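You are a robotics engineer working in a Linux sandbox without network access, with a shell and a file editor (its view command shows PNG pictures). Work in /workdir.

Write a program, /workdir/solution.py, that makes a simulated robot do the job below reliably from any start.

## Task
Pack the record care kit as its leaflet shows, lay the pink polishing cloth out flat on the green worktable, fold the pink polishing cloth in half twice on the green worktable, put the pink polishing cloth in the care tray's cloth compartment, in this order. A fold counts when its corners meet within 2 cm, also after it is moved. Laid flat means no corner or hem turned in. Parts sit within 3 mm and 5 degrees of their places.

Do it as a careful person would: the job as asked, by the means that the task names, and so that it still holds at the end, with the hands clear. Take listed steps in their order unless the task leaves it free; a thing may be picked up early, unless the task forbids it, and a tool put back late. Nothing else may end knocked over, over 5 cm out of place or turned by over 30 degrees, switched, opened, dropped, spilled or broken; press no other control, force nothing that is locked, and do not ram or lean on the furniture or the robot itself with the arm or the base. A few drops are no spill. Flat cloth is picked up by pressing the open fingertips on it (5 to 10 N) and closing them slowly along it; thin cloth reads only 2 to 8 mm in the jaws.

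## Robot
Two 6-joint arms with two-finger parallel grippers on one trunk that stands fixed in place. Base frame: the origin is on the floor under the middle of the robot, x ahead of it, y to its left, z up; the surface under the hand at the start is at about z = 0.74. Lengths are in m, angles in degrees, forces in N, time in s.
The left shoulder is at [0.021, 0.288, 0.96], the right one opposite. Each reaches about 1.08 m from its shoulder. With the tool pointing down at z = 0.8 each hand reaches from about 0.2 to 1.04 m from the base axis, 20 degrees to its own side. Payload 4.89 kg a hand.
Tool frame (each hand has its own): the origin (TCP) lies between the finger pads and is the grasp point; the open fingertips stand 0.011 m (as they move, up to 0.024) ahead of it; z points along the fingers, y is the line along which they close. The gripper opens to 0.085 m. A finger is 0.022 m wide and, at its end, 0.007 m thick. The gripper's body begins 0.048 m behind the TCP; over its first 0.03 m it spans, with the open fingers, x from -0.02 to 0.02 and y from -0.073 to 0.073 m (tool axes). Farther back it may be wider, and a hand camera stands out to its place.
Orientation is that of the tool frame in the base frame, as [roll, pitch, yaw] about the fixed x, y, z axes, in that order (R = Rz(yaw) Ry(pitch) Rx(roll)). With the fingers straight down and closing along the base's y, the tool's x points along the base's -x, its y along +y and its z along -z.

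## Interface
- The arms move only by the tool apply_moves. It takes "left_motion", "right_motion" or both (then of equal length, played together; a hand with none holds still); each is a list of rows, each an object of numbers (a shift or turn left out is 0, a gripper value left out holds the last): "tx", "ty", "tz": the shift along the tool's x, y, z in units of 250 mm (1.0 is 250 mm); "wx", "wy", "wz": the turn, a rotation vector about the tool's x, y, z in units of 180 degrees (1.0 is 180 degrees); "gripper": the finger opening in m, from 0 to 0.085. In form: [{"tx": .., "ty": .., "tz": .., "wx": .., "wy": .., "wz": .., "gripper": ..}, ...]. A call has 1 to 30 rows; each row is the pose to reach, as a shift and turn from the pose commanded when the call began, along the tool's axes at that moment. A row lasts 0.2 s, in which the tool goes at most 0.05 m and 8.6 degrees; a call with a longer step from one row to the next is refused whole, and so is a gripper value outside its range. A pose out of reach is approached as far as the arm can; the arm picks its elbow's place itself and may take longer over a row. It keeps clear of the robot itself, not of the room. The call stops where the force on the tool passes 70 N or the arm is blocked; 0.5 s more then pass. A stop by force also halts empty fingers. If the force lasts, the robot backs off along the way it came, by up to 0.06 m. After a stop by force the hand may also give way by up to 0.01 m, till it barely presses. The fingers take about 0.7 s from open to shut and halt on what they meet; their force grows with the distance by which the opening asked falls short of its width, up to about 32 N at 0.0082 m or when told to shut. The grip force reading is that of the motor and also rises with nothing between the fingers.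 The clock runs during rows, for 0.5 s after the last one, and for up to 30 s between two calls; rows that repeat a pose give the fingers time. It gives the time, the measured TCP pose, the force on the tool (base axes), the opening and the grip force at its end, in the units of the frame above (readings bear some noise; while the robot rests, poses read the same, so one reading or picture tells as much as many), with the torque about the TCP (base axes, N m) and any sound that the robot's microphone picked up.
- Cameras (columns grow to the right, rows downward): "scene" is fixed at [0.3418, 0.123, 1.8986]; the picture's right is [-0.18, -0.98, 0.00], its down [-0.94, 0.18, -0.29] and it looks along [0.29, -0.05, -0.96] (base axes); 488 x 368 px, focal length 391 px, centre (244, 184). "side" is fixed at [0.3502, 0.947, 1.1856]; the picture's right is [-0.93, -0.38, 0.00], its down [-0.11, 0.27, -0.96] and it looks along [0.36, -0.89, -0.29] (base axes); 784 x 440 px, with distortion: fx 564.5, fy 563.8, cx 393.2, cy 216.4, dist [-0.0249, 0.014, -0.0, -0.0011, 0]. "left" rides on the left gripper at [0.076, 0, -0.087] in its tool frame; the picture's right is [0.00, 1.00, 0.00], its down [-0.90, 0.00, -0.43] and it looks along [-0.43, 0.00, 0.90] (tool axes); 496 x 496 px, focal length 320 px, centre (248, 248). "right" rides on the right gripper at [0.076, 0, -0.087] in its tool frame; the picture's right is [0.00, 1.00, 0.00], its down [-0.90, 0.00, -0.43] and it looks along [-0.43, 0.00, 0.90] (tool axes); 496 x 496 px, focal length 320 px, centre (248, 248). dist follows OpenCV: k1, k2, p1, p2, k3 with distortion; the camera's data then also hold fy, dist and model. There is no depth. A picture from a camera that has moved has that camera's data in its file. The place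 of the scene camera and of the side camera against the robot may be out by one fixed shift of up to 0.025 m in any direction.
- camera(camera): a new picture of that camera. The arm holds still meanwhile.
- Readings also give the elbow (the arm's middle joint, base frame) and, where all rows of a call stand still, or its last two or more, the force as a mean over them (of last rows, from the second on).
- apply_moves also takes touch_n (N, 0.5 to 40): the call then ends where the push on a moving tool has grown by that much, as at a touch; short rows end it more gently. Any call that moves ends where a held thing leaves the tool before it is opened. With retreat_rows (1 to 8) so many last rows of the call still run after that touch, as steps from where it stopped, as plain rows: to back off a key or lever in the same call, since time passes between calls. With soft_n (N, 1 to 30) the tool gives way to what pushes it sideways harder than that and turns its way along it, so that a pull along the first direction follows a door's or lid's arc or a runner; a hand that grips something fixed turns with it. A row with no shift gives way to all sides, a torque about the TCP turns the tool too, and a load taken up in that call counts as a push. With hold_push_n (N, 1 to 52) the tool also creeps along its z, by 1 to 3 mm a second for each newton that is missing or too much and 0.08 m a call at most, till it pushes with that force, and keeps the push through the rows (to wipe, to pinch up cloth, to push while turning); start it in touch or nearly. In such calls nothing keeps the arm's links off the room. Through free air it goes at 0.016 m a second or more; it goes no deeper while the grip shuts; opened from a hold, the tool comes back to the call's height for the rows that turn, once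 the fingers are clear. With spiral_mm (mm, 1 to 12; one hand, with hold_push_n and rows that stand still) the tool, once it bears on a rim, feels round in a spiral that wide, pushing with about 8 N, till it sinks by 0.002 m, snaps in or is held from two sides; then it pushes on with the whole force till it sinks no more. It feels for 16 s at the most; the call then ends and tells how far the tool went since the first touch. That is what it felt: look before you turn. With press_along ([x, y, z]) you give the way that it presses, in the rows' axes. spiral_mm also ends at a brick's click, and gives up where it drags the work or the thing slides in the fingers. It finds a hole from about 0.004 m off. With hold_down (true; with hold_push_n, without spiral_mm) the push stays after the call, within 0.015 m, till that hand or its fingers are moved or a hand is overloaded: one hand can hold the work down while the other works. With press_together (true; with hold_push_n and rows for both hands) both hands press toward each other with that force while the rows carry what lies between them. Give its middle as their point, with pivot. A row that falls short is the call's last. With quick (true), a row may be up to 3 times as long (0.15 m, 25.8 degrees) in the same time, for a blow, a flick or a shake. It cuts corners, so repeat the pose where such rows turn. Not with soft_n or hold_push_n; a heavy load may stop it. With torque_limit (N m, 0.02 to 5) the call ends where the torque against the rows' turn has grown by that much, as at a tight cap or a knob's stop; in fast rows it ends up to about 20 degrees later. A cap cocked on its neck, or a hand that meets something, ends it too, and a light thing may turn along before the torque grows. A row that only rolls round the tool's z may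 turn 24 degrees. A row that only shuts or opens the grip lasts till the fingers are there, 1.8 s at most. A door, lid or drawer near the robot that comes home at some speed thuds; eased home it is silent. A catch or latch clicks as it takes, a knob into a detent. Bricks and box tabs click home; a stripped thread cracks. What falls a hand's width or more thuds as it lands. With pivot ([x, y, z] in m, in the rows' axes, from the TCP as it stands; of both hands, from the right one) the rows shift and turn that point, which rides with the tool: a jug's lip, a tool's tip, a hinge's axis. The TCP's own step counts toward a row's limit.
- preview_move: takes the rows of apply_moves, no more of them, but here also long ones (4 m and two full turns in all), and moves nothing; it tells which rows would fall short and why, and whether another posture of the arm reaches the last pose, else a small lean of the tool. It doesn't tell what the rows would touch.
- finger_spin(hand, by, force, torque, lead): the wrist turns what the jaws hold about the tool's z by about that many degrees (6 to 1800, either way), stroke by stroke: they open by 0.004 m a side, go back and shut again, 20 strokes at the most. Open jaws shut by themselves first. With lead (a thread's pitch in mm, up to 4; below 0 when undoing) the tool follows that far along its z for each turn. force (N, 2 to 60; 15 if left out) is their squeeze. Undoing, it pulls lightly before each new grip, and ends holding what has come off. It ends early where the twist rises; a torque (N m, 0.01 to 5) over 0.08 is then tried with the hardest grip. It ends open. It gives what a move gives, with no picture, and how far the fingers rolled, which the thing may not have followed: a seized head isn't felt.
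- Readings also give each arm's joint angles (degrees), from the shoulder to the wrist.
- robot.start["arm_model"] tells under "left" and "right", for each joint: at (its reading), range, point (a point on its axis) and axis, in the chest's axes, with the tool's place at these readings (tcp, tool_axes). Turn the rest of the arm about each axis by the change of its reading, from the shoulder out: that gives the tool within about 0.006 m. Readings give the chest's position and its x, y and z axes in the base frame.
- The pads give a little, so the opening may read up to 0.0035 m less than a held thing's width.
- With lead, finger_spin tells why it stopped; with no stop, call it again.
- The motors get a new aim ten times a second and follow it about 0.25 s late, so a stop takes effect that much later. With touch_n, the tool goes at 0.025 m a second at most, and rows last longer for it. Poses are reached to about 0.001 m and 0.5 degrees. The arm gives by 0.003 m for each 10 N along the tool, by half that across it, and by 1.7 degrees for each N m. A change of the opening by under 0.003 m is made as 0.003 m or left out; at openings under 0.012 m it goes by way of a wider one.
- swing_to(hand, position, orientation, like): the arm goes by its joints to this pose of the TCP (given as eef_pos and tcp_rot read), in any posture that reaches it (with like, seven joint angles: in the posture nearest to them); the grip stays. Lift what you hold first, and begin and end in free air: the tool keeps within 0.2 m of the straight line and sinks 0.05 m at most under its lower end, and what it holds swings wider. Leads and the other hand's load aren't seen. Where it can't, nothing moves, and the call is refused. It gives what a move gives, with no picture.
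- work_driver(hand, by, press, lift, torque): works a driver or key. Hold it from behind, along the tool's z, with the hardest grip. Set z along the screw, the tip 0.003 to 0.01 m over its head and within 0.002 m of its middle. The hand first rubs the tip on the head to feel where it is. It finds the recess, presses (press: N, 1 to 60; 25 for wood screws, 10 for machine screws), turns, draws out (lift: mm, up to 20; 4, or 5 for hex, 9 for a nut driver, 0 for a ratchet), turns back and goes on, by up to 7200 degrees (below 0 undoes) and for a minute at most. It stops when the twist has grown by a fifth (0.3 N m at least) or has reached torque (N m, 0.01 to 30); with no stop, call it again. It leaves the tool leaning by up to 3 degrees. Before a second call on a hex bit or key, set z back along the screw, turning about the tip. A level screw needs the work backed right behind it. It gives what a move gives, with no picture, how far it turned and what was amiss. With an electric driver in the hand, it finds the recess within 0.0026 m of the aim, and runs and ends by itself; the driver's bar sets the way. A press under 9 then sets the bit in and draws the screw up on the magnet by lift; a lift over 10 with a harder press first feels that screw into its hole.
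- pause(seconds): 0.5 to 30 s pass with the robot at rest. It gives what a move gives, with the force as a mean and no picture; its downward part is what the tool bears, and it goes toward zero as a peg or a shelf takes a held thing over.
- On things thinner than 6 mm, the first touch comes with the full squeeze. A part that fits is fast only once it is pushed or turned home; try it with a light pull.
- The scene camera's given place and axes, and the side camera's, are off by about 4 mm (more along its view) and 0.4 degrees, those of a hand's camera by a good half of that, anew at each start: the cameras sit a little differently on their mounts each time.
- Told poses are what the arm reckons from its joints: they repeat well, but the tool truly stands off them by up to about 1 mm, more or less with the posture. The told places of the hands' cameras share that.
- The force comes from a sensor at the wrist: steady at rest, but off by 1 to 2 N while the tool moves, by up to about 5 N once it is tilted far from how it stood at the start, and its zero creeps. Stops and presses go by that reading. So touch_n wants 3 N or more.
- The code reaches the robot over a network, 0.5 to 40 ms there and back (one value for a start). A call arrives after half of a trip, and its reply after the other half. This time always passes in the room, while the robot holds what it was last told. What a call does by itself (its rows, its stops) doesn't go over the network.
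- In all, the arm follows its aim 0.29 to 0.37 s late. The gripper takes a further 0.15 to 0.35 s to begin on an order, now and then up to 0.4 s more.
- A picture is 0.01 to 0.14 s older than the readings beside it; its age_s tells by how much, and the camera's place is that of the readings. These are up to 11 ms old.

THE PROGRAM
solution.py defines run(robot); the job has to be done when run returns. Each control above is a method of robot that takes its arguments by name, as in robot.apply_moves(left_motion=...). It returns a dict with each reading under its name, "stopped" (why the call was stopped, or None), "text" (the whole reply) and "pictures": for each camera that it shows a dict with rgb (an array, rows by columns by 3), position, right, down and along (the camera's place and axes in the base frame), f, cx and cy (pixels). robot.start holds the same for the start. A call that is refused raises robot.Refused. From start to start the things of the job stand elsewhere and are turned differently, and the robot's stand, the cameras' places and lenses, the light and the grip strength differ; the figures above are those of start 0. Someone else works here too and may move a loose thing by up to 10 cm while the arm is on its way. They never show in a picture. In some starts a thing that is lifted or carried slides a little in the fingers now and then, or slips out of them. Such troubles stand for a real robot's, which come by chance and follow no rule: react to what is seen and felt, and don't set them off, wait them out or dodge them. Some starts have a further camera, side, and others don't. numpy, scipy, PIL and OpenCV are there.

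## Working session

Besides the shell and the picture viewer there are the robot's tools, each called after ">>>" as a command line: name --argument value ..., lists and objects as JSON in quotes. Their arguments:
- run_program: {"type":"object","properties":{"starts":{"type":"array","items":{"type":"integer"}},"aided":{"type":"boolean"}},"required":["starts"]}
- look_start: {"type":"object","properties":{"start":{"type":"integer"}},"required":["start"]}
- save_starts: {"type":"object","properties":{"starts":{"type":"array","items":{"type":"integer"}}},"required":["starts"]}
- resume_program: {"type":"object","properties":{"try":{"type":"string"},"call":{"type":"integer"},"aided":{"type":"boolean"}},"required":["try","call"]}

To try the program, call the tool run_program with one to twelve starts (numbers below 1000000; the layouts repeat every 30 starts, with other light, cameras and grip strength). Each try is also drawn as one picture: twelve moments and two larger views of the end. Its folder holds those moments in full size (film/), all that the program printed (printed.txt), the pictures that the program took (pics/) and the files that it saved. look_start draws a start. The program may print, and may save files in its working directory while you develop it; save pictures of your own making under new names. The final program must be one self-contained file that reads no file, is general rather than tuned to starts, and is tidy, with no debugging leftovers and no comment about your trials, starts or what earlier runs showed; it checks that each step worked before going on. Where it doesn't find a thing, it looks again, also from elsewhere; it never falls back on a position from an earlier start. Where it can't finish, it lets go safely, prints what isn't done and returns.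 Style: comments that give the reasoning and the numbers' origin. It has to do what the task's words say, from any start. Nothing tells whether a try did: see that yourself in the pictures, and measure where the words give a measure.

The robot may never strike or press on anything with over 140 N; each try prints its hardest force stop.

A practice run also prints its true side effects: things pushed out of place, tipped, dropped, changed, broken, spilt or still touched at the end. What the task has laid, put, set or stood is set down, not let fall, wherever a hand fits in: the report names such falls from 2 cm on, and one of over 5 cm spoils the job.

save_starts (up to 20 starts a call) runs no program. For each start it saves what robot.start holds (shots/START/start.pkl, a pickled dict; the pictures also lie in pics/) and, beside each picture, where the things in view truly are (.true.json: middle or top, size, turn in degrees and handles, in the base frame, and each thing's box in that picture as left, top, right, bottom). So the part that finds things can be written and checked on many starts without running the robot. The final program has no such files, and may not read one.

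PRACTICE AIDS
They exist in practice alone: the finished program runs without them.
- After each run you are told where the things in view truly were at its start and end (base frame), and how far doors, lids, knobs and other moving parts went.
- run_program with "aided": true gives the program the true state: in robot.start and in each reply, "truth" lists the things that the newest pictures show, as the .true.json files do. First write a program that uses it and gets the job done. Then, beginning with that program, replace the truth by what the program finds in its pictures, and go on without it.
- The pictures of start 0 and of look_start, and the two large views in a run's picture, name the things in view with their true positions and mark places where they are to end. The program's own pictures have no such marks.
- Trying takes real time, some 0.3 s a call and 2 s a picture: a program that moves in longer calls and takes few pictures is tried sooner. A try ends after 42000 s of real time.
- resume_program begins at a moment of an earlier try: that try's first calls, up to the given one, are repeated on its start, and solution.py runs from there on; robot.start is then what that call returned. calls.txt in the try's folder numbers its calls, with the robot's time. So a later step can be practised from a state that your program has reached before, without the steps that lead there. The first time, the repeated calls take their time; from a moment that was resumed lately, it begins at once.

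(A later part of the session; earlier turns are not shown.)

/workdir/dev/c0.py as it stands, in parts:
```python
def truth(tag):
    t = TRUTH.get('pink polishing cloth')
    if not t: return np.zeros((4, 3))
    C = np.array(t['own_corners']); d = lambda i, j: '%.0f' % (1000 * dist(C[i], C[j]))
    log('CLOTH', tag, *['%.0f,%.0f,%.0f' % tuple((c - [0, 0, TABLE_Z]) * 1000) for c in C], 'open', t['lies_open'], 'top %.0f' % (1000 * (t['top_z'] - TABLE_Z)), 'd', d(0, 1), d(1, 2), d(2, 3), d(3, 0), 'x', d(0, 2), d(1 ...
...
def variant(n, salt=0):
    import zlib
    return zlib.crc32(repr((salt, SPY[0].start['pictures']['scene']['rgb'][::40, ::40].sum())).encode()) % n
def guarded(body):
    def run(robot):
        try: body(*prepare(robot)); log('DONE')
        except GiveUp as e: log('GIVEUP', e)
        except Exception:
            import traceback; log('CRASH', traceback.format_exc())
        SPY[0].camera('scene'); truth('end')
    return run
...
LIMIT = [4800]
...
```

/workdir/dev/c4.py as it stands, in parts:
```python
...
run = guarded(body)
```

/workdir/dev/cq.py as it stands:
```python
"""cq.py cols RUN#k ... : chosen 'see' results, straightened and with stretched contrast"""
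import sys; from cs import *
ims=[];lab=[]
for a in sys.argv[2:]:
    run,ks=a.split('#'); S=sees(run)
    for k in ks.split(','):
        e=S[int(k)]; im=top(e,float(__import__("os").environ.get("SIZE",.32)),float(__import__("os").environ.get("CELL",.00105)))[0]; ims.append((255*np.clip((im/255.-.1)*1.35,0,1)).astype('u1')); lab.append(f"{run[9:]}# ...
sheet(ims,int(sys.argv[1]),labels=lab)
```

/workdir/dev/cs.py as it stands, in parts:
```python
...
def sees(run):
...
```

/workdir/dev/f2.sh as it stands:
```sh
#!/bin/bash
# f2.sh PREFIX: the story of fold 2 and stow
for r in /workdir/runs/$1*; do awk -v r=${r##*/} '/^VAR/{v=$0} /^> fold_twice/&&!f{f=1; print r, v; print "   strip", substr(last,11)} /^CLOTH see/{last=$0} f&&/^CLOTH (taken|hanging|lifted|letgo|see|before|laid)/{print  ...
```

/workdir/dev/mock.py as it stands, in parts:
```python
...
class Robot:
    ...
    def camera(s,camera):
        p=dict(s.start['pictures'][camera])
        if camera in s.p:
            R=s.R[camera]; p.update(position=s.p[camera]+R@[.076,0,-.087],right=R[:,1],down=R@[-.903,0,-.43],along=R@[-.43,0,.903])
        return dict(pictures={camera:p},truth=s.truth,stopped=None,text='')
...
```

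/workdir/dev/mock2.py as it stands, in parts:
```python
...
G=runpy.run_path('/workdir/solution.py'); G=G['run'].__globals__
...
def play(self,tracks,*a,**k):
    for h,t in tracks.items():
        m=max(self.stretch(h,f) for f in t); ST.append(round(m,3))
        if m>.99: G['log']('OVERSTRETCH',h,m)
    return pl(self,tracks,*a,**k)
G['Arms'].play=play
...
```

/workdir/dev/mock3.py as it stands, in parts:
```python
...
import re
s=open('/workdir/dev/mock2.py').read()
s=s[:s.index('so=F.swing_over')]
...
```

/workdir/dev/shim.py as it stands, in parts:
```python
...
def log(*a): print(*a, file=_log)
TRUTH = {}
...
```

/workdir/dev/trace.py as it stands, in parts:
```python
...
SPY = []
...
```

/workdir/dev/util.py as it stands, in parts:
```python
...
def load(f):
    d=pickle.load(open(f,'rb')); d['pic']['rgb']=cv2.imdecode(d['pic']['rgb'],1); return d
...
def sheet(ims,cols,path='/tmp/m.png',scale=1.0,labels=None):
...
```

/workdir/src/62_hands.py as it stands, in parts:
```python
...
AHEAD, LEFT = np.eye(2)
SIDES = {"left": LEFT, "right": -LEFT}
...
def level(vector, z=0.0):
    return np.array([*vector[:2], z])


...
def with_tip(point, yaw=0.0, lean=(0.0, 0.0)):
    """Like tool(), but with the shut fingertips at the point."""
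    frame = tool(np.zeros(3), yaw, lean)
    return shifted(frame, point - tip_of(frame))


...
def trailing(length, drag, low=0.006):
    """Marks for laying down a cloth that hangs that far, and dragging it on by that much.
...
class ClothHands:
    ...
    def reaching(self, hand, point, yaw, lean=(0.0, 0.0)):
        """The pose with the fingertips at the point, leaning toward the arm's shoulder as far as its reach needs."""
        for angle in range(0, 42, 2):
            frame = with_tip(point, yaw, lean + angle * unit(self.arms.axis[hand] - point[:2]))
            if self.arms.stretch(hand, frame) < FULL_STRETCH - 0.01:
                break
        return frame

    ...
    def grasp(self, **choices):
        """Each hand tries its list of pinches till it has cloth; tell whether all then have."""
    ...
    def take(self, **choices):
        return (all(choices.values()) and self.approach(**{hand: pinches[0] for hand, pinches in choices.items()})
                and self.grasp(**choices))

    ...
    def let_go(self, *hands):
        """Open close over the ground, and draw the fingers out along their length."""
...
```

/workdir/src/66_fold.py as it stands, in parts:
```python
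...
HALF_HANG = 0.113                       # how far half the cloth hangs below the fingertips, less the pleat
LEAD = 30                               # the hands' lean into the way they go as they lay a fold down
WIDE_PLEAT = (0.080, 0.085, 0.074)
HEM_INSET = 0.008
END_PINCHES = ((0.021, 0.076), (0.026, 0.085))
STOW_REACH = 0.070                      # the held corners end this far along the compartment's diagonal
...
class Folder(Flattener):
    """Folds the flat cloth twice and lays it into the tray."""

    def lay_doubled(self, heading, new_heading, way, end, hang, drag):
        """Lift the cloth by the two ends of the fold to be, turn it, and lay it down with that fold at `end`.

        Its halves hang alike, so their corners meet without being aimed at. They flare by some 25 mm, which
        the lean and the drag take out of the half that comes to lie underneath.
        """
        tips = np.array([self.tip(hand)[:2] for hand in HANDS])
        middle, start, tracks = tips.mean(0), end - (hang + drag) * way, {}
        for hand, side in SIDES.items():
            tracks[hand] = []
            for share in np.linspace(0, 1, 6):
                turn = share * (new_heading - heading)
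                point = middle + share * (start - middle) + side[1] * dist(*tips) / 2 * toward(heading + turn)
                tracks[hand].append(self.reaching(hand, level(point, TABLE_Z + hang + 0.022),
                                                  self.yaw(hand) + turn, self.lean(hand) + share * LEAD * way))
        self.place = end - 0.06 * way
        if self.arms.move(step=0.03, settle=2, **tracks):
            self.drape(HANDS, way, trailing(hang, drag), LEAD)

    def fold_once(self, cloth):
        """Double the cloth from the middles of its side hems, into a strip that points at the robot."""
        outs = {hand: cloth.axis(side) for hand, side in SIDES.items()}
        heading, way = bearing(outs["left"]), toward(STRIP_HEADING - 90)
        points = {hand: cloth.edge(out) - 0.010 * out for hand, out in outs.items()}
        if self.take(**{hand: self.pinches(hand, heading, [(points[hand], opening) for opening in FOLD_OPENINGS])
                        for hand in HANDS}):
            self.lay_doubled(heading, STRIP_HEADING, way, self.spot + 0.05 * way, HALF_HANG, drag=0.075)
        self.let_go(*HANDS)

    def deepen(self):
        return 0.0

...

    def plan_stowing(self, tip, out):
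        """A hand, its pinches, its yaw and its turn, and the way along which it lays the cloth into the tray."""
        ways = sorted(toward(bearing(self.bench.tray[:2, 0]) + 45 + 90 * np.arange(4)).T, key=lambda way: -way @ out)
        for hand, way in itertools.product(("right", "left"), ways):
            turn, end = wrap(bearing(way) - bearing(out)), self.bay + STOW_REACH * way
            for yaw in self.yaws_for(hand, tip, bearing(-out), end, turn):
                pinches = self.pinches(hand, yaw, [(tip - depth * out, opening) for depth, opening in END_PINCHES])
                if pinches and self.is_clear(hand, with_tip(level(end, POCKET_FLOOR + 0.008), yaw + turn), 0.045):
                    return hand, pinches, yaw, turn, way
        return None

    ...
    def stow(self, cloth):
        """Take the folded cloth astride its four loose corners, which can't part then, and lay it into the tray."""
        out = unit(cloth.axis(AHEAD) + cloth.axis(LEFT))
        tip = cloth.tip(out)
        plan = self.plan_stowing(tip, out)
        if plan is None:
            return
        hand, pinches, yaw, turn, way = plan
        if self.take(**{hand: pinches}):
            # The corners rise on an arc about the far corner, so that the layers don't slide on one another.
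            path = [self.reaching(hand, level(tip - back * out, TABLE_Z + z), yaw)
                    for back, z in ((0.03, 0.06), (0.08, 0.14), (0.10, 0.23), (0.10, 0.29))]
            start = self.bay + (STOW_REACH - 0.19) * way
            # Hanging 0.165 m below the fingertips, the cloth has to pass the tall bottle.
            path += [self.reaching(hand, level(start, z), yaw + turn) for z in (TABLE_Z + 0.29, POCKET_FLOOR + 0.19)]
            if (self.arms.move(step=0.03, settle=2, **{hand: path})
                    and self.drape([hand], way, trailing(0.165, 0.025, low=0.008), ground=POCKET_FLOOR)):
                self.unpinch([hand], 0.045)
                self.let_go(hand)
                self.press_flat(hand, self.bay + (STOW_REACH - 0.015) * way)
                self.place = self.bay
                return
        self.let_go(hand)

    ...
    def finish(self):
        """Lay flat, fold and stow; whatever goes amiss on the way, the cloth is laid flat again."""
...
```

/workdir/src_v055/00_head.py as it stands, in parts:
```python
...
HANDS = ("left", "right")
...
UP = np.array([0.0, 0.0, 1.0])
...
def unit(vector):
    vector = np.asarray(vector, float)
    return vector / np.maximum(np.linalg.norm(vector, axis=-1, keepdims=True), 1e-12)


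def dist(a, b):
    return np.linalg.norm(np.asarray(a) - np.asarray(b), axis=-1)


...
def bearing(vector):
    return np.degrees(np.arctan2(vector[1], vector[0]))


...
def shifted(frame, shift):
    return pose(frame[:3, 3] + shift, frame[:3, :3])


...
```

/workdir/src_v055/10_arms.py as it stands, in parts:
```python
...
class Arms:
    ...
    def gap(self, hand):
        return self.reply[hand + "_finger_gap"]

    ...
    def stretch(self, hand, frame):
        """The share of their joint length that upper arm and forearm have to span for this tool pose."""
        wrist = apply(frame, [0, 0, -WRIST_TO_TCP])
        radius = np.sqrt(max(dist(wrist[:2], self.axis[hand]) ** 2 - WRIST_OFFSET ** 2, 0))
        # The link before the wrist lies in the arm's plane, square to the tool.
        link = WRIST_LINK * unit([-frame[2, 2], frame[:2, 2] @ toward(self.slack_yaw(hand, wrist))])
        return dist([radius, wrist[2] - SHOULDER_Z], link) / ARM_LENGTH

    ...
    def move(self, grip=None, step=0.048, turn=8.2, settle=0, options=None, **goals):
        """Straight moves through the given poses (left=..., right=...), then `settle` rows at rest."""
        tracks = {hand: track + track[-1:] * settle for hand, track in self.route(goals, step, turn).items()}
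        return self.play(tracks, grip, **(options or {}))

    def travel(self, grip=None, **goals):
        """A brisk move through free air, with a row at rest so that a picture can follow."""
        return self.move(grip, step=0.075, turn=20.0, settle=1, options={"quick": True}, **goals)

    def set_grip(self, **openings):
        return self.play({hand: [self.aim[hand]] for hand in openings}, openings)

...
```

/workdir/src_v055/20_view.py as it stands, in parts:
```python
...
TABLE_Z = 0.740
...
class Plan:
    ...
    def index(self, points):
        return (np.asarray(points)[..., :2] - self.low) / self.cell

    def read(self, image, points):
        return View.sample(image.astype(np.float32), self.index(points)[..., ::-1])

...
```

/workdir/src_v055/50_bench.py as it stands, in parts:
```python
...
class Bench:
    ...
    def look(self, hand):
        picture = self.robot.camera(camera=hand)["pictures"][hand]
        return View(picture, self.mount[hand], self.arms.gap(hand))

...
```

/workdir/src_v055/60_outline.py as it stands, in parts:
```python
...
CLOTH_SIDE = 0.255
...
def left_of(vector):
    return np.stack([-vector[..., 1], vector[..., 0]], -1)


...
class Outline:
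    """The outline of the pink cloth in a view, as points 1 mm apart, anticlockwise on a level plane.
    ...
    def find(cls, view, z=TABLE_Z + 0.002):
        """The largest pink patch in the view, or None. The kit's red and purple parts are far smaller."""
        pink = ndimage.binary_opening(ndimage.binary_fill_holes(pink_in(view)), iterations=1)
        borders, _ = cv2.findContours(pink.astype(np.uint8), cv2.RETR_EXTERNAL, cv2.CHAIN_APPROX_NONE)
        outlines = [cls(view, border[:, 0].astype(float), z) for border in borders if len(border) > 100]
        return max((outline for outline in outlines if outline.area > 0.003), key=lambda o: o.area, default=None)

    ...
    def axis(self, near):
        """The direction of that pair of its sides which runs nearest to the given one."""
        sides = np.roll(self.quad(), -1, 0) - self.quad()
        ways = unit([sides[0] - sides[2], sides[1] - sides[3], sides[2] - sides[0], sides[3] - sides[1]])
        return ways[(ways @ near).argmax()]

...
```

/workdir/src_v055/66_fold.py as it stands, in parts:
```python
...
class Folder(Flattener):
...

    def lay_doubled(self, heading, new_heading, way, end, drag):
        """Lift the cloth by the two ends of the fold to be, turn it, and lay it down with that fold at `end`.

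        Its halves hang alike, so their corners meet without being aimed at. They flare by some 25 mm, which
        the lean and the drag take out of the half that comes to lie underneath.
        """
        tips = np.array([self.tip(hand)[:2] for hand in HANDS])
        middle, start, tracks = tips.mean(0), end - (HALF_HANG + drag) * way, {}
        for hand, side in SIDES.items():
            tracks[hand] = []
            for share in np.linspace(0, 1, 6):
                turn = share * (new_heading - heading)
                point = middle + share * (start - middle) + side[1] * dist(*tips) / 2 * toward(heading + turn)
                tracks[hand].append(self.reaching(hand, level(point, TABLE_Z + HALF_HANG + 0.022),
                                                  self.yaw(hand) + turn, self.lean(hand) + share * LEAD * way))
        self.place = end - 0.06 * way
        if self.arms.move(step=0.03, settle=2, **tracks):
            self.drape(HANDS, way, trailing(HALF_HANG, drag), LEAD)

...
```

```bash
cd /workdir; dev/f2.sh 056 | awk '/^056/{r=$1} /> stow/{print r; s=1; next} /^056/{s=0} s' | grep -v "hanging" | cut -c1-112 | head -64; for r in runs/056*; do grep -o 'real [0-9]*/[0-9]*' $r/log.txt | tail -1; done | cut -d/ -f2 | xargs; tail -12 runs/056_start181/log.txt | cut -c1-200
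```

```text
056_start122
      PINCH r 617,295 g76 -> 5.0;
    letgo 787,35,31 782,32,27 789,37,25 764,30,16 top 49 d 7 9 27 28 x 7 21
    see 786,41,18 783,40,16 797,33,21 764,38,16 top 40 d 4 16 34 22 x 14 19
      OUT sides [119. 125. 132. 132.] span [136. 138.] area 0.261  Tru
    < put_away  -> True
056_start127
      PINCH r 579,352 g76 -> 4.4;
    letgo 737,85,28 724,71,34 743,78,16 541,12,10 top 59 d 20 27 213 210 x 15 194
    see 733,94,16 733,69,22 744,80,16 540,12,10 top 57 d 26 17 215 210 x 18 202
      OUT sides [ 96. 221. 130. 133.] span [156. 223.] area 0.322  Tru
    < put_away  -> False
056_start151
      PINCH r 578,250 g77 -> 5.0;
    letgo 739,-14,27 739,-21,23 751,-25,20 739,-26,16 top 44 d 8 13 13 16 x 18 9
    see 739,-10,19 740,-14,16 752,-22,18 748,-28,16 top 35 d 5 15 7 20 x 18 16
      OUT sides [133. 131. 128. 114.] span [136. 138.] area 0.254  Tru
    < put_away  -> True
056_start152
      PINCH r 616,302 g76 -> 5.3;
    letgo 786,34,18 787,31,16 793,31,16 753,34,15 top 47 d 4 6 40 33 x 8 34
    see 789,44,16 790,40,16 799,31,16 759,38,16 top 41 d 4 13 41 31 x 16 31
      OUT sides [119. 132. 133. 132.] span [137. 140.] area 0.268  Tru
    < put_away  -> True
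056_start157
      PINCH r 575,346 g76 -> 3.4;
    letgo 733,79,33 731,81,16 729,72,16 657,93,19 top 61 d 17 9 75 79 x 19 75
    see 739,86,24 736,82,18 732,73,16 659,92,19 top 61 d 8 10 75 80 x 17 78
      OUT sides [ 98. 155. 136. 123.] span [147. 155.] area 0.266  Tru
    < put_away  -> False
056_start231
      PINCH r 579,295 g76 -> 4.5;
    letgo 733,29,24 723,28,20 739,25,16 558,-36,10 top 63 d 11 17 191 187 x 11 177
    see 737,36,17 733,28,17 744,23,16 553,-38,10 top 61 d 9 12 201 198 x 15 192
      OUT sides [ 80. 212. 126. 135.] span [150. 212.] area 0.296  Tru
    < put_away  -> False
056_start261
      PINCH r 580,302 g76 -> 4.8;
    letgo 737,40,36 735,34,23 731,33,22 701,38,15 top 47 d 14 4 31 42 x 17 35
    see 742,37,21 741,35,17 738,30,16 712,40,20 top 42 d 5 6 28 30 x 9 30
      OUT sides [128. 136. 120. 130.] span [131. 139.] area 0.262  Tru
    < put_away  -> True
056_start493
      PINCH r 593,185 g76 -> 7.4;
    letgo 687,-62,28 694,-79,30 690,-75,16 526,-175,10 top 63 d 18 15 192 198 x 18 195
    see 686,-58,16 701,-73,19 690,-76,16 518,-172,10 top 62 d 21 12 197 203 x 18 208
      OUT sides [128. 175.  66. 206.] span [143. 211.] area 0.317  Tru
    < put_away  -> False
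056_start523
      PINCH r 580,197 g76 -> 4.4;
    letgo 681,-58,30 695,-72,24 685,-65,19 680,-66,18 top 41 d 21 13 5 14 x 14 17
    see 685,-57,21 700,-73,23 695,-70,16 688,-67,16 top 39 d 22 9 8 12 x 17 15
      OUT sides [144. 130. 126. 125.] span [144. 145.] area 0.284  Tru
    < put_away  -> True
2147 2098 1937 1871 1927 336 2239 2158 2052 1977 1615 1564
 [75] pic v037 right 
 [76] apply 3 {'quick': True} real 23/316 t 83.6  ('r', [0.6845, -0.2855, 1.0591], [-179.7, -11.9, 179.9], [0.0, -0.1, 0.0], 0.0851)
 [77] pic v038 right 
 [78] apply 4 {'quick': True} real 6/323 t 85.1  ('r', [0.6846, -0.116, 1.0592], [-180.0, -12.2, -180.0], [0.2, -0.1, 0.2], 0.0851)
 [79] pic v039 right 
 [80] apply 4 {'quick': True} real 6/330 t 86.6  ('r', [0.6835, 0.0539, 1.0598], [179.9, -11.9, -179.9], [0.1, 0.1, 0.8], 0.0851)
 [81] pic v040 right 
 [82] apply 4 {'quick': True} real 4/336 t 87.6  ('r', [0.6837, 0.0933, 1.0591], [179.8, -11.7, -179.9], [-0.1, 0.3, 0.3], 0.0851)
 [83] pic v041 right 
GIVEUP the record weight was not found
 [84] pic v042 scene 
CLOTH end 762,466,20 750,364,1 830,269,1 659,335,1 open 0.32 top 56 d 104 124 183 168 x 209 96
```

```bash
cd /workdir/dev; python - <<'E'
from cs import *
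import subprocess
a=[]
for n in (151,122,157,231,261,523):
    S=sees(f'056_start{n}'); a.append((n,len(S)))
print(a)
subprocess.run(['python','cq.py','6']+[f'056_start{n}#{k-2}' for n,k in a]+[f'056_start{n}#{k-1}' for n,k in a],env=dict(__import__('os').environ,SIZE='0.2',CELL='0.0008'))
E
```

```text
[(151, 6), (122, 7), (157, 9), (231, 8), (261, 6), (523, 6)]
```

View /tmp/m.png

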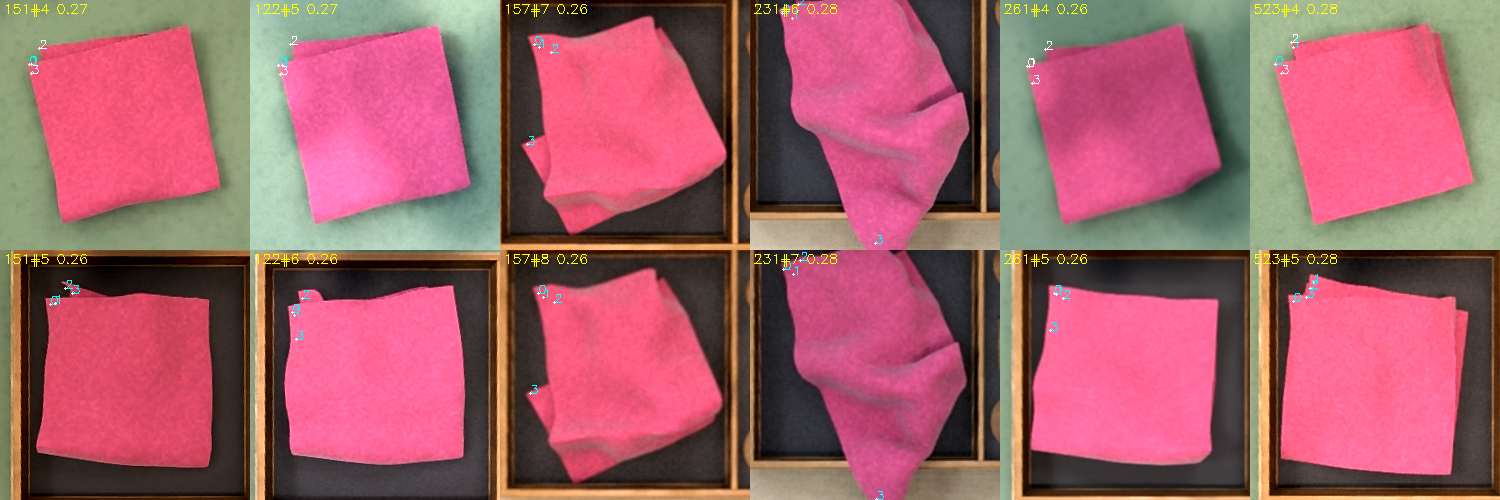

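```bash
cd /workdir; cat src/44_search.py; sed -n 1,163p src/50_bench.py; grep -h VAR runs/055_start{171,403,463,121,141,144,201,283,313,343,373,433}/log.txt | xargs
```

```text
# ------------------------------------------------------------------------------------------------
# Finding the parts
# ------------------------------------------------------------------------------------------------

# True sightings score from 1.1 (the mirror-bright weight in shade) to 2.3, chance matches up to about 1.
SURE, DOUBTFUL = 1.6, 0.8


def likeness(part, frame, views, shifts=np.zeros((1, 3)), sharp=True):
    """How well the views show the part there, for each shift; about 2 for a true sighting.

    Its colours count up to 1 and its edges a little more. Its own colour all round it counts against.
    """
    total, cover = 0.0, 0.0
    for view in views:
        eye = apply(inverse(frame), view.eye)
        points, colours, facing = (values[::1 if sharp else 3] for values in part.skin_from(eye))
        pixels = view.project(apply(frame, points) + shifts[:, None])
        weight = facing / np.bincount(colours, facing)[colours] ** 0.6      # small marks tell much
        total = total + view.odds_at(pixels, colours) @ weight / weight.sum()
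        cover = cover + view.sees(pixels) @ facing / facing.sum()

        points, ways = (values[::1 if sharp else 2] for values in part.edges_from(eye))
        drawn, normal = view.normals(apply(frame, points), ways @ frame[:3, :3].T)
        pixels = view.project(apply(frame, points) + shifts[:, None])
        doubled = np.column_stack([normal[:, 0] ** 2 - normal[:, 1] ** 2, 2 * normal[:, 0] * normal[:, 1]])
        edges = (view.sample(view.grain[0 if sharp else 1], pixels) * doubled).sum(-1) * view.sees(pixels)

        outward = toward(np.arange(0, 360, 20))
        around = pixels[:, (drawn @ outward).argmax(0)] + 5 * outward.T
        total = total + 2 * edges.mean(1) - view.odds_at(around, part.main_colour).mean(1)
    return total / np.maximum(cover, 0.7)


def resting(part, place, rotation, ground):
    """The part's frame with its middle over that place and its lowest point on the ground."""
    middle = UP * part.height / 2
    rise = -((part.edge - middle) @ rotation[2]).min()
    return pose(np.array([*place[:2], ground + rise]) - rotation @ middle, rotation)


def attitudes(part, tumbled):
    """Ways in which the part may rest: standing, and if `tumbled` lying or upside down."""
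    headings = [spin(UP, yaw) for yaw in np.arange(0, 360, 15.0)]
    distinct = headings[:1] if part.round else headings if part.marks else headings[:12]
    if not tumbled:
        return distinct
    sides = [spin([0, 1, 0], 90)] if part.round else [spin([1, 0, 0], 90)]
    if not part.round and part.size[0] < 2 * part.height:       # a stubby box may stand on end too
        sides.append(spin([0, 1, 0], 90))
    return ([heading @ side for side in sides for heading in headings]
            + [heading @ spin([1, 0, 0], 180) for heading in distinct[:12]])


def square_of_shifts(span, step):
    steps = np.arange(-span, span + step / 2, step)
    return np.array([(x, y, 0) for x in steps for y in steps])


def slide(part, frames, views, shifts):
    """Each frame at its best shift, as (score, frame), best first."""
    results = []
    for frame in frames:
        scores = likeness(part, frame, views, shifts, sharp=False)
        results.append((scores.max(), shifted(frame, shifts[scores.argmax()])))
    return sorted(results, key=lambda result: -result[0])


def plausible_score(part, frame, views, grounds):
    """Likeness, less a toll for floating, sinking or leaning."""
    lowest = apply(frame, part.edge)[:, 2].min()
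    astray = max(min(grounds) - 0.002 - lowest, lowest - max(grounds) - 0.002, 0)
    tilt = angle_between(frame[:3, 2], UP)
    toll = np.interp(tilt, [0, 0.1, 40, 70, 110, 150], [0, 0.12, 0.12, 0.2, 0.2, 0.5])
    return likeness(part, frame, views)[0] - 20 * astray - toll


def fit_part(part, frames, views, grounds):
    """The best pose near one of these frames, as (score, frame). A part may lean on an edge, so tilts are tried too."""
    nearby = square_of_shifts(0.006, 0.002)
    ranked = slide(part, frames, views, nearby)[:3]
    middle, rotation = part.middle(ranked[0][1]), ranked[0][1][:3, :3]
    standing = angle_between(rotation[:, 2], UP) < 45
    level = swing(rotation[:, 2], UP) @ rotation
    if standing:
        leaning = [resting(part, middle, spin([*toward(heading), 0], tilt) @ level, min(grounds))
                   for tilt in ((13, 26) if part.radius < 0.025 else (14,)) for heading in range(0, 360, 30)]
        ranked += slide(part, leaning, views, nearby)[:3]
    fits = [refine(part, frame, views, reaches=(4, 3, 2, 2)) for _, frame in ranked]
    if standing:
        # Set square on a ground, as most parts stand, it has fewer unknowns and is found more exactly.
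        best = max(fits, key=lambda frame: likeness(part, frame, views)[0])
        fits = [frame for frame in fits if angle_between(frame[:3, 2], UP) > 5]
        for ground in grounds:
            frames = [resting(part, middle, level, ground),
                      resting(part, part.middle(best), swing(best[:3, 2], UP) @ best[:3, :3], ground)]
            fits += [refine(part, frame, views, (0, 1, 5), (4, 3, 2, 2))
                     for _, frame in slide(part, frames, views, 1.5 * nearby)]
    return max(((plausible_score(part, frame, views, grounds), frame) for frame in fits), key=lambda fit: fit[0])


def colour_peaks(part, views, plan, allowed, count):
    """Spots of about the part's size that have its colours. Glare may spoil a view, so the best one counts too."""
    names = {name for name in part.colours if name not in ("white", "label", "velvet")}
    names = names - {"black"} if len(names) > 1 else names
    width = part.size.min() / plan.cell
    heats = []
    for view in views:
        image, seen = plan.straighten(view, np.max([view.odds(name) for name in names], 0), BOARD_Z + 0.02)
        image = image * seen * allowed
        heats.append(cv2.GaussianBlur(image, (0, 0), 0.3 * width) - cv2.GaussianBlur(image, (0, 0), 1.2 * width))
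    heat = np.sort(heats, axis=0)[-2:].mean(0) * allowed
    peaks = []
    while len(peaks) < count and heat.max() > 0.05:
        peaks.append((heat.max(), plan.place(np.unravel_index(heat.argmax(), plan.shape))))
        heat[dist(plan.points, peaks[-1][1]) < part.radius + 0.012] = 0
    return [place for _, place in peaks]


def grounds_at(place, tray):
    """The heights on which something may rest there."""
    beyond = outside(TRAY_SIZE, apply(inverse(tray), [*place[:2], 0]))
    return (TABLE_Z, BOARD_Z) if beyond > 0.01 else (BOARD_Z, POCKET_FLOOR, FOAM_TOP, TRAY_TOP)


def table_outline(views, plan):
    """Where the table top is: the hull of everything green that lies at its height."""
    green = np.zeros(plan.shape, bool)
    for view in views:
        image, seen = plan.straighten(view, view.odds("table"), TABLE_Z)
        green |= ndimage.binary_opening(seen & (image > 0.7), iterations=3)
    mask = np.zeros(plan.shape, np.uint8)
    if green.any():
        cv2.fillConvexPoly(mask, cv2.convexHull(np.argwhere(green)[:, ::-1].astype(np.int32)), 1)
    return mask > 0


def fit_at(part, place, views, tray):
    """The best pose of the part near that place, as (score, frame); tumbled ones only if need be."""
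    grounds = grounds_at(place, tray)
    shifts = square_of_shifts(0.012 + 0.25 * max(part.height, part.size.max()), 0.003)
    fits = []
    for tumbled in (False, True):
        frames = [resting(part, place, rotation, np.mean(grounds)) for rotation in attitudes(part, tumbled)]
        fits.append(fit_part(part, [frame for _, frame in slide(part, frames, views, shifts)[:3]], views, grounds))
        if fits[-1][0] > SURE:
            break
    return max(fits, key=lambda fit: fit[0])


def search_parts(parts, views, tray, known, on_tray=False, hints=()):
    """Look for these parts at the hinted places, then all over the views.

    Two parts can't share a place, so the best fits go first.
    """
    plan = Plan(*WORK_AREA, 0.003)
    points = np.dstack([plan.points, np.full(plan.shape, BOARD_Z + 0.02)])
    allowed = table_outline(views, plan) & (on_tray | (outside(TRAY_SIZE, apply(inverse(tray), points)) > 0.003))

    def occupy(part, frame):
        near = dist(points, frame[:3, 3]) < 0.1
        allowed[near] &= part.distance(apply(inverse(frame), points[near])) > 0.004

    for other, frame in known.items():
        occupy(other, frame)
    sightings = []
    # Grey, black and brown are also the colours of glare and shade, so those parts come last.
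    for part in sorted(parts, key=lambda part: {"velvet": 1, "silver": 2, "black": 3}.get(part.colours[0], 0)):
        for place in [*hints, *colour_peaks(part, views, plan, allowed, 4)]:
            score, frame = fit_at(part, place, views, tray)
            sightings.append((score, part, frame))
            if score > SURE:
                occupy(part, frame)
                break
    found = {}
    for score, part, frame in sorted(sightings, key=lambda sighting: -sighting[0]):
        free = all(dist(other.middle(there), part.middle(frame)) > 0.35 * (part.size.min() + other.size.min())
                   for other, there in {**known, **found}.items())
        if score > DOUBTFUL and part not in found and free:
            found[part] = frame
    return found




# ------------------------------------------------------------------------------------------------
# What is known of the bench
# ------------------------------------------------------------------------------------------------

SAFE_Z = 0.89                       # the TCP's height at which shut fingers pass over the tall bottle
PARKED = {"left": tool([0.40, 0.60, 1.05]), "right": tool([0.42, -0.45, 1.05])}
TRAY_MET = 0.35                     # a true fit meets about 0.7 of the tray's borders, a false one under 0.2


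def overlook(point, height, yaw=0.0, lean=12.0):
    """A tool pose whose camera is that high over the table and has the point clear of the fingers."""
    frame = tool(np.zeros(3), yaw, lean * toward(yaw))
    eye = np.array([*(np.asarray(point)[:2] - 0.03 * height * toward(yaw)), TABLE_Z + height])
    return shifted(frame, eye - apply(frame, CAMERA_IN_TOOL[:3, 3]))


@functools.lru_cache(maxsize=None)
def hand_points(opening):
    """Points over the gripper, its camera and the wrist, for clearance checks; the first 60 are on a fingertip."""
    weights = np.array([np.prod(np.where(list(itertools.product((0, 1), repeat=3)), mix, 1 - np.array(mix)), 1)
                        for mix in itertools.product((0, 0.33, 0.67, 1), (0, 0.25, 0.5, 0.75, 1), (0, 0.5, 1))])
    camera = [(x, y, z) for z in (-0.072, -0.125) for x in (0.04, 0.10) for y in (-0.028, 0.028)]
    wrist = [(x, y, z) for z in (-0.16, -0.30) for x in (-0.06, 0.06) for y in (-0.06, 0.06)]
    return np.vstack([weights @ block for block in [*hand_blocks(opening), np.array(camera), np.array(wrist)]])


class Bench:
    """The tray and the parts as last seen, and the cameras that see them."""

    def __init__(self, robot):
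        self.robot = robot
        self.arms = Arms(robot)
        self.mount = {hand: np.eye(4) for hand in HANDS}
        self.tray = None
        self.loose = {}             # part -> frame
        self.packed = []
        self.wide_views = []

    def look(self, hand):
        picture = self.robot.camera(camera=hand)["pictures"][hand]
        return View(picture, self.mount[hand], self.arms.gap(hand))

    def view_from(self, hand, frame):
        """Go there over the top of everything, and take a picture."""
        here = self.arms.aim[hand]
        way = [at_height(here, SAFE_Z)] if here[2, 3] < SAFE_Z - 0.005 else []
        self.arms.travel(**{hand: way + [frame]})
        return self.look(hand)

    def places(self):
        return {**self.loose, **{part: self.tray @ part.pocket for part in self.packed}}

    def clearance(self, points, but=None):
        """The least distance of these points from the parts and the tray."""
        local = apply(inverse(self.tray), points)
        foam, cloth = (outside(size, local - [x, 0, 0]) for x, size in (FOAM_BAY, CLOTH_BAY))
        walls = np.maximum(outside(TRAY_SIZE, local), -np.minimum(foam, cloth))
        least = min(block_distance(across, local[:, 2] - top).min()
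                    for across, top in ((walls, TRAY_TOP), (foam, FOAM_TOP), (cloth, POCKET_FLOOR)))
        for part, frame in self.places().items():
            near = points[dist(points, part.middle(frame)) < np.hypot(part.radius, part.height / 2) + 0.03]
            if part is not but and len(near):
                least = min(least, part.distance(apply(inverse(frame), near)).min())
        return least

    def without_parts(self, view, extra=()):
        """A copy of the view in which the known parts block the sight."""
        other = copy.copy(view)
        other.clear = view.clear.copy()
        for part, frame in [*self.places().items(), *extra]:
            other.hide(apply(frame, part.edge))
        return other

    def track_tray(self, views, held=()):
        """Bring the tray's place up to date, searching if it has been moved; False if it isn't to be seen."""
        def fit_from(frame):
            self.tray = frame
            return refine_tray(frame, [self.without_parts(view, held) for view in views], self.packed)[::2]

        before = self.tray
        fits = [] if before is None else [fit_from(before)]
        if not fits or fits[0][1] < 1.5 * TRAY_MET:
            fits.append(fit_from(search_tray(views, self.packed, before)))
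        frame, met = max(fits, key=lambda fit: fit[1])
        # In deep shade few borders are met; then it does if the search comes out at the old place.
        seen = met > TRAY_MET or (before is not None and dist(fits[1][0][:3, 3], before[:3, 3]) < 0.003)
        self.tray = frame if seen else before
        return seen

    def calibrate(self, hand, far_views):
        """A hand camera sits some millimetres off its told place, more than the pockets' 1 mm of play.

        Seen from three sides, the tray gives its own place and the camera's seat together.
        """
        for _ in range(3):
            middle = apply(self.tray, [FOAM_BAY[0], 0, 0])[:2]
            slack = self.arms.slack_yaw(hand, middle)
            views = [self.view_from(hand, tool([*(middle + 0.04 * toward(slack + yaw)), z], slack + yaw))
                     for yaw, z in ((-100, 0.90), (5, 0.95), (110, 0.89))]
            frame, mount, met = refine_tray(self.tray, views + far_views, self.packed, mount=self.mount[hand])
            if min(refine_tray(frame, [view], self.packed, reaches=(2,))[2] for view in views) > TRAY_MET:
                self.tray, self.mount[hand] = frame, mount
                return
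            # The views disagree, so the tray was moved meanwhile.
            for view in views + far_views:
                view.frame = view.told @ self.mount[hand]
            far_views = [self.view_from(hand, overlook(middle, 0.42))]
            self.track_tray(far_views)
        raise GiveUp("the tray could not be measured")

    def overview(self, round_number=0):
        """Views of the right half of the table from high up; each further round stands elsewhere."""
        offset = 0.07 * toward(137 * round_number) * (round_number > 0)
        middle = np.array([0.53, -0.20]) if self.tray is None else self.tray[:2, 3] - [0.08, 0]
        spots = [middle + offset + [0, y] for y in (-0.14, 0.03, 0.20, 0.37)[:3 + (round_number > 0)]]
        spots.sort(key=lambda spot: spot[1] * np.sign(middle[1] - self.arms.aim["right"][1, 3] + 1e-6))
        self.wide_views = [self.view_from("right", overlook(spot, 0.42)) for spot in spots]
        return self.wide_views

    def take_stock(self):
        """Find the tray, calibrate the right camera on it and find the parts."""
        self.arms.travel(grip={hand: WIDE_OPEN for hand in HANDS}, left=PARKED["left"],
                         right=overlook([0.53, -0.34], 0.42))
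        for round_number in range(4):
            views = self.overview(round_number)
            if self.track_tray(views):
                self.calibrate("right", views)
                self.loose = search_parts(KIT, views, self.tray, {})
                return
        raise GiveUp("the tray was not found")

    def recheck(self, views):
        """Drop what these views should show and don't, and look in them for what is missing."""
        for part, frame in list(self.loose.items()):
            shown = [view for view in views if view.sees(view.project(apply(frame, part.edge))).mean() > 0.8]
            if shown:
                score, frame = slide(part, [frame], shown, square_of_shifts(0.004, 0.001))[0]
                if likeness(part, frame, shown)[0] < DOUBTFUL:
                    del self.loose[part]
        missing = [part for part in KIT if part not in self.places()]
        if missing:
            self.loose.update(search_parts(missing, views, self.tray, self.places()))

    def is_seated(self, part, views):
        """Whether the views show the part down in its pocket; one on the rim stands 10 mm higher."""
        home = self.tray @ part.pocket
        frame = refine(part.seated, home, views, (0, 1) if part.round else (0, 1, 5), (4, 3, 2))
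        return (dist(frame[:3, 3], home[:3, 3]) < 0.0025 and turn_between(frame, home) < 4
                and likeness(part.seated, frame, views)[0] > DOUBTFUL)

    def hunt(self, part):
        """Search the table and the tray for a lost part, from new places each time."""
        for round_number in range(4):
            views = self.overview(round_number)
            self.track_tray(views)
            self.recheck(views)
            if part not in self.loose:
                self.loose.update(search_parts([part], views, self.tray, self.places(), on_tray=True))
            if part in self.loose:
                return
        raise GiveUp(f"the {part.name} was not found")


VAR VAR deep VAR VAR VAR slow VAR slow deep VAR slow VAR slow deep VAR slow deep VAR slow deep VAR slow VAR
```

```bash
cd /workdir/dev; cat ../src/25_kit.py | cut -c1-170; python - <<'E'
from util import *
ims=[];lab=[]
for n in range(1,13):
    d=load(f'/workdir/runs/056_start181/v{n:03d}.pkl'); ims.append(cv2.resize(d['pic']['rgb'],(260,260),interpolation=cv2.INTER_AREA)); lab.append(f'v{n} {d["camera"]}')
sheet(ims,6,labels=lab)
E
```

```text
# ------------------------------------------------------------------------------------------------
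# The kit
# ------------------------------------------------------------------------------------------------

# Heights in the tray. Its frame has z = 0 on the room's floor, and x along it toward the pockets.
POCKET_FLOOR, FOAM_TOP, TRAY_TOP = 0.755, 0.765, 0.773
POCKET_DEPTH = FOAM_TOP - POCKET_FLOOR
TRAY_SIZE = np.array([0.420, 0.190])
POCKET_PLAY = 0.002                 # a pocket is this much wider than its part


def outline(size, spacing):
    """Points round a circle (size: diameter) or a rectangle (length, width), and their outward normals."""
    if len(size) == 1:
        outward = toward(np.linspace(0, 360, max(6, round(np.pi * size[0] / spacing)), endpoint=False)).T
        return outward * size[0] / 2, outward
    points, normals = [], []
    for outward in np.array([[1.0, 0], [0, 1], [-1, 0], [0, -1]]):
        count = max(2, round(abs(outward[::-1] @ size) / spacing))
        points.append((outward / 2 + outward[::-1] * ((np.arange(count)[:, None] + 0.5) / count - 0.5)) * size)
        normals.append(np.tile(outward, (count, 1)))
    return np.vstack(points), np.vstack(normals)


def outside(size, points):
    """How far points lie outside such an outline; negative within."""
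    if len(size) == 1:
        return np.hypot(points[..., 0], points[..., 1]) - size[0] / 2
    return np.maximum(abs(points[..., 0]) - size[0] / 2, abs(points[..., 1]) - size[1] / 2)


def block_distance(across, above):
    """Distance from an upright block, given how far a point lies outside its outline and its height range."""
    return np.hypot(np.maximum(across, 0), np.maximum(above, 0)) + np.minimum(np.maximum(across, above), 0)
```

View /tmp/m.png

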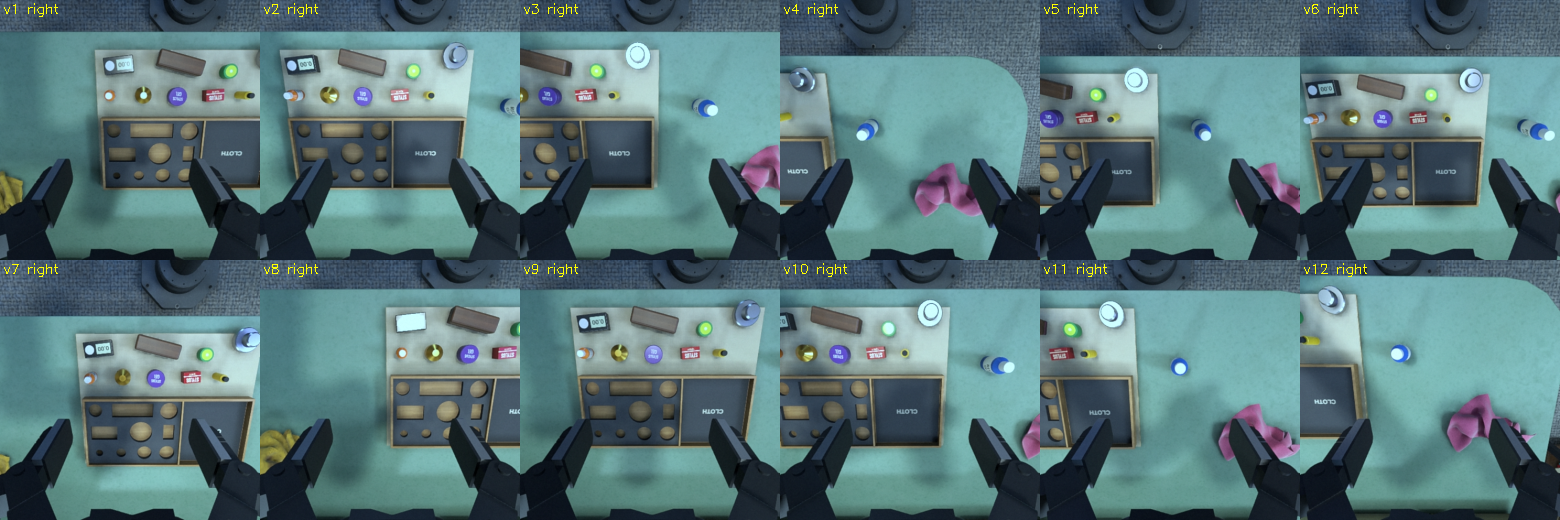

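```bash
cd /workdir; cp -r src src_v056; python - <<'E'
p='src/66_fold.py'; s=open(p).read()
s=s.replace('''WIDE_PLEAT = (0.080, 0.085, 0.074)
HEM_INSET = 0.008
''','''CORNER_PINCHES = {"left": ((0.018, 0.070), (0.022, 0.078)), "right": ((0.021, 0.076), (0.025, 0.084))}
OVER = dict(yaw=45, lean=35, back=0.030, inside=0.018, height=0.025, arc=0.075)
''')
s=s.replace("def lay_doubled(self, heading, new_heading, way, end, hang, drag):","def lay_doubled(self, heading, new_heading, way, end, drag):")
a=s.index("    def lay_doubled"); b=s.index("    def fold_once")
s=s[:a]+s[a:b].replace("(hang + drag)","(HALF_HANG + drag)").replace("TABLE_Z + hang","TABLE_Z + HALF_HANG").replace("trailing(hang","trailing(HALF_HANG")+s[b:]
s=s.replace("self.spot + 0.05 * way, HALF_HANG, drag=0.075)","self.spot + 0.08 * way - 0.01 * left_of(way), drag=0.075)")
a=s.index("    def deepen"); b=s.index("    def plan_stowing")
s=s[:a]+'''    def corner_in_view(self, hand, expected, out):
        """The corner that points that way as the hand sees it now, or its expected place if none shows near it."""
        cloth = Outline.find(self.bench.look(hand), TABLE_Z + 0.003)
        points = cloth.points[cloth.real & (dist(cloth.points, expected) < 0.04)] if cloth else []
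        tip = points[(points @ out).argmax()] if len(points) > 30 else expected
        return tip if dist(tip, expected) < 0.03 else expected

    def take_end(self, cloth, along):
        """Take the strip's far end astride its corners: first the loose pair on the left, then the folded one.

        A pinch from above is sure only of the layer that it touches, but one astride a corner gathers all.
        """
        outs = {hand: unit(along + side[1] * left_of(along)) for hand, side in SIDES.items()}

        def astride(hand, tip):
            return self.pinches(hand, bearing(-outs[hand]),
                                [(tip - depth * outs[hand], opening) for depth, opening in CORNER_PINCHES[hand]])

        pinches = astride("right", cloth.tip(outs["right"]))
        if not pinches or not self.take(left=astride("left", cloth.tip(outs["left"]))):
            return False
        # The left hand leans off to leave the wrists room. Its pinch has drawn the end toward itself.
        self.arms.move(left=with_tip(level(self.tip("left"), TABLE_Z + 0.008), self.yaw("left"), 24 * left_of(along)))
        if not self.arms.travel(grip={"right": pinches[0].opening},
                                right=shifted(pinches[0].frame, level(-0.02 * left_of(along), 0.09))):
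            return False
        tip = self.corner_in_view("right", cloth.tip(outs["right"]), outs["right"])
        return self.grasp(right=astride("right", tip) or pinches)

    def fold_twice(self, cloth):
        """Carry the strip's far end over onto its near end."""
        along = cloth.axis(AHEAD)
        across = left_of(along)
        if self.take_end(cloth, along):
            tracks = {}
            for hand, side in SIDES.items():
                start, yaw, inward = self.tip(hand), self.yaw(hand), -side[1] * across
                goal = level(cloth.tip(-along - inward) + OVER["back"] * along + OVER["inside"] * inward,
                             TABLE_Z + OVER["height"])
                tracks[hand] = [
                    self.reaching(hand, start + (goal - start) * (1 - np.cos(angle)) / 2 + OVER["arc"] * np.sin(angle) * UP,
                                  yaw + side[1] * OVER["yaw"] * angle / np.pi,
                                  -14 * inward - OVER["lean"] * angle / np.pi * along)
                    for angle in np.linspace(0, np.pi, 9)[1:]]
            self.place = cloth.middle - CLOTH_SIDE / 4 * along
            if self.arms.move(step=0.02, **{hand: track[:6] for hand, track in tracks.items()}):
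                self.midway()
                self.arms.move(step=0.02, settle=2, **{hand: track[6:] for hand, track in tracks.items()})
                self.midway()
                self.arms.set_grip(left=0.045, right=0.045)
        self.let_go(*HANDS)

    def midway(self):
        pass

'''+s[b:]
s=s.replace("out = unit(cloth.axis(AHEAD) + cloth.axis(LEFT))","out = unit(cloth.axis(LEFT) - cloth.axis(AHEAD))")
open(p,'w').write(s)
E
cat > dev/c5.py <<'E'
LIMIT[0] = 1500
def side(): SPY[0].camera('side' if 'side' in SPY[0].start.get('pictures', {'side': 1}) else 'scene')
def tips(self): return [(1000 * (self.tip(h) - TABLE_Z * UP)).round() for h in HANDS] + ['%.1f' % (1000 * self.arms.gap(h)) for h in HANDS]
_ft = Folder.fold_twice
def ft(self, *a):
    _ft(self, *a); LIMIT[0] = 0; side(); truth('before')
Folder.fold_twice = ft
def midway(self):
    SPY[0].camera('left'); side(); truth('laid'); log('  GAPS', *tips(self))
Folder.midway = midway
_cv = Folder.corner_in_view
def cv(self, *a):
    r = _cv(self, *a); log('  GAPS corner', (1000 * a[1]).round(), (1000 * r).round()); return r
Folder.corner_in_view = cv
def body(r, f):
    top = tuple(round(x, 2) for x in TRUTH['green worktable']['top'][:2])
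    OVER.update({(0.72, -0.18): dict(yaw=0, lean=35, back=0.040, inside=0.015), (0.77, -0.13): dict(yaw=45, lean=35), (0.72, -0.08): dict(yaw=45, lean=0, back=0.034),
                 (0.72, -0.13): dict(yaw=90, lean=30, back=0.020, inside=0.015), (0.67, -0.23): dict(yaw=(0, 45, 90)[variant(3)], lean=42, height=0.020)}[top])
    if top == (0.67, -0.23): OVER['back'] = {0: 0.036, 45: 0.027, 90: 0.018}[OVER['yaw']]
    log('VAR', OVER)
    f.survey = lambda: None
    f.finish()
run = guarded(body)
E
cat >> dev/mock2.py <<'E'
print('min stretch',min(MS),'least hand distance',round(min(HD),3))
E
python - <<'E'
p='/workdir/dev/mock2.py'; s=open(p).read()
s=s.replace("ST=[];","ST=[]; MS=[]; HD=[1];")
s=s.replace("    return pl(self,tracks,*a,**k)","""    if G['SPY'][0].tag.startswith('fold_twice'):
        from scipy.spatial import cKDTree
        n=len(next(iter(tracks.values()))); gr=(a[0] if a else k.get('grip')) or {}
        for i in range(n):
            P=[G['apply'](tracks[h][i] if h in tracks else self.aim[h],G['hand_points'](round(max(self.gap(h),gr[h] if isinstance(gr.get(h),float) else 0),3))) for h in ('left','right')]
            HD.append(cKDTree(P[0]).query(P[1])[0].min()); MS.extend(round(self.stretch(h,t[i]),2) for h,t in tracks.items())
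        G['log']('HD',round(min(HD[-n:]),3))
    return pl(self,tracks,*a,**k)""")
open(p,'w').write(s)
E
dev/build.sh dev/c0.py dev/c5.py; for n in 1 2 7 21 13; do timeout 200 python dev/mock2.py $n | xargs; grep -E "VAR|CRASH|Error|GIVEUP|OVERS" /tmp/mock/log.txt | tail -3;  grep HD /tmp/mock/log.txt | cut -c3- | xargs; done
```

```text
1 sim time 206 max stretch 0.973 min stretch 0.23 least hand distance 0.008
VAR {'yaw': 0, 'lean': 35, 'back': 0.04, 'inside': 0.015, 'height': 0.025, 'arc': 0.075}
0.4 0.457 0.46 0.462 0.462 0.462 0.492 0.044 0.011 0.009 0.011 0.008 0.011 0.01 0.01 0.01 0.017
2 sim time 209 max stretch 0.984 min stretch 0.24 least hand distance 0.004
VAR {'yaw': 45, 'lean': 35, 'back': 0.03, 'inside': 0.018, 'height': 0.025, 'arc': 0.075}
0.369 0.522 0.525 0.529 0.529 0.529 0.558 0.021 0.004 0.005 0.006 0.008 0.011 0.052 0.051 0.051 0.062
7 sim time 177 max stretch 0.975 min stretch 0.51 least hand distance 0.261
VAR {'yaw': 45, 'lean': 0, 'back': 0.034, 'inside': 0.018, 'height': 0.025, 'arc': 0.075}
0.261 0.263
21 sim time 205 max stretch 0.965 min stretch 0.18 least hand distance 0.007
VAR {'yaw': 90, 'lean': 30, 'back': 0.02, 'inside': 0.015, 'height': 0.025, 'arc': 0.075}
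0.358 0.502 0.505 0.505 0.505 0.505 0.537 0.045 0.011 0.009 0.011 0.008 0.016 0.007 0.007 0.007 0.019
13 sim time 199 max stretch 0.969 min stretch 0.26 least hand distance 0.001
VAR {'yaw': 90, 'lean': 42, 'back': 0.018, 'inside': 0.018, 'height': 0.02, 'arc': 0.075}
0.441 0.411 0.415 0.419 0.419 0.419 0.448 0.044 0.011 0.009 0.011 0.008 0.016 0.001 0.002 0.002 0.005
```

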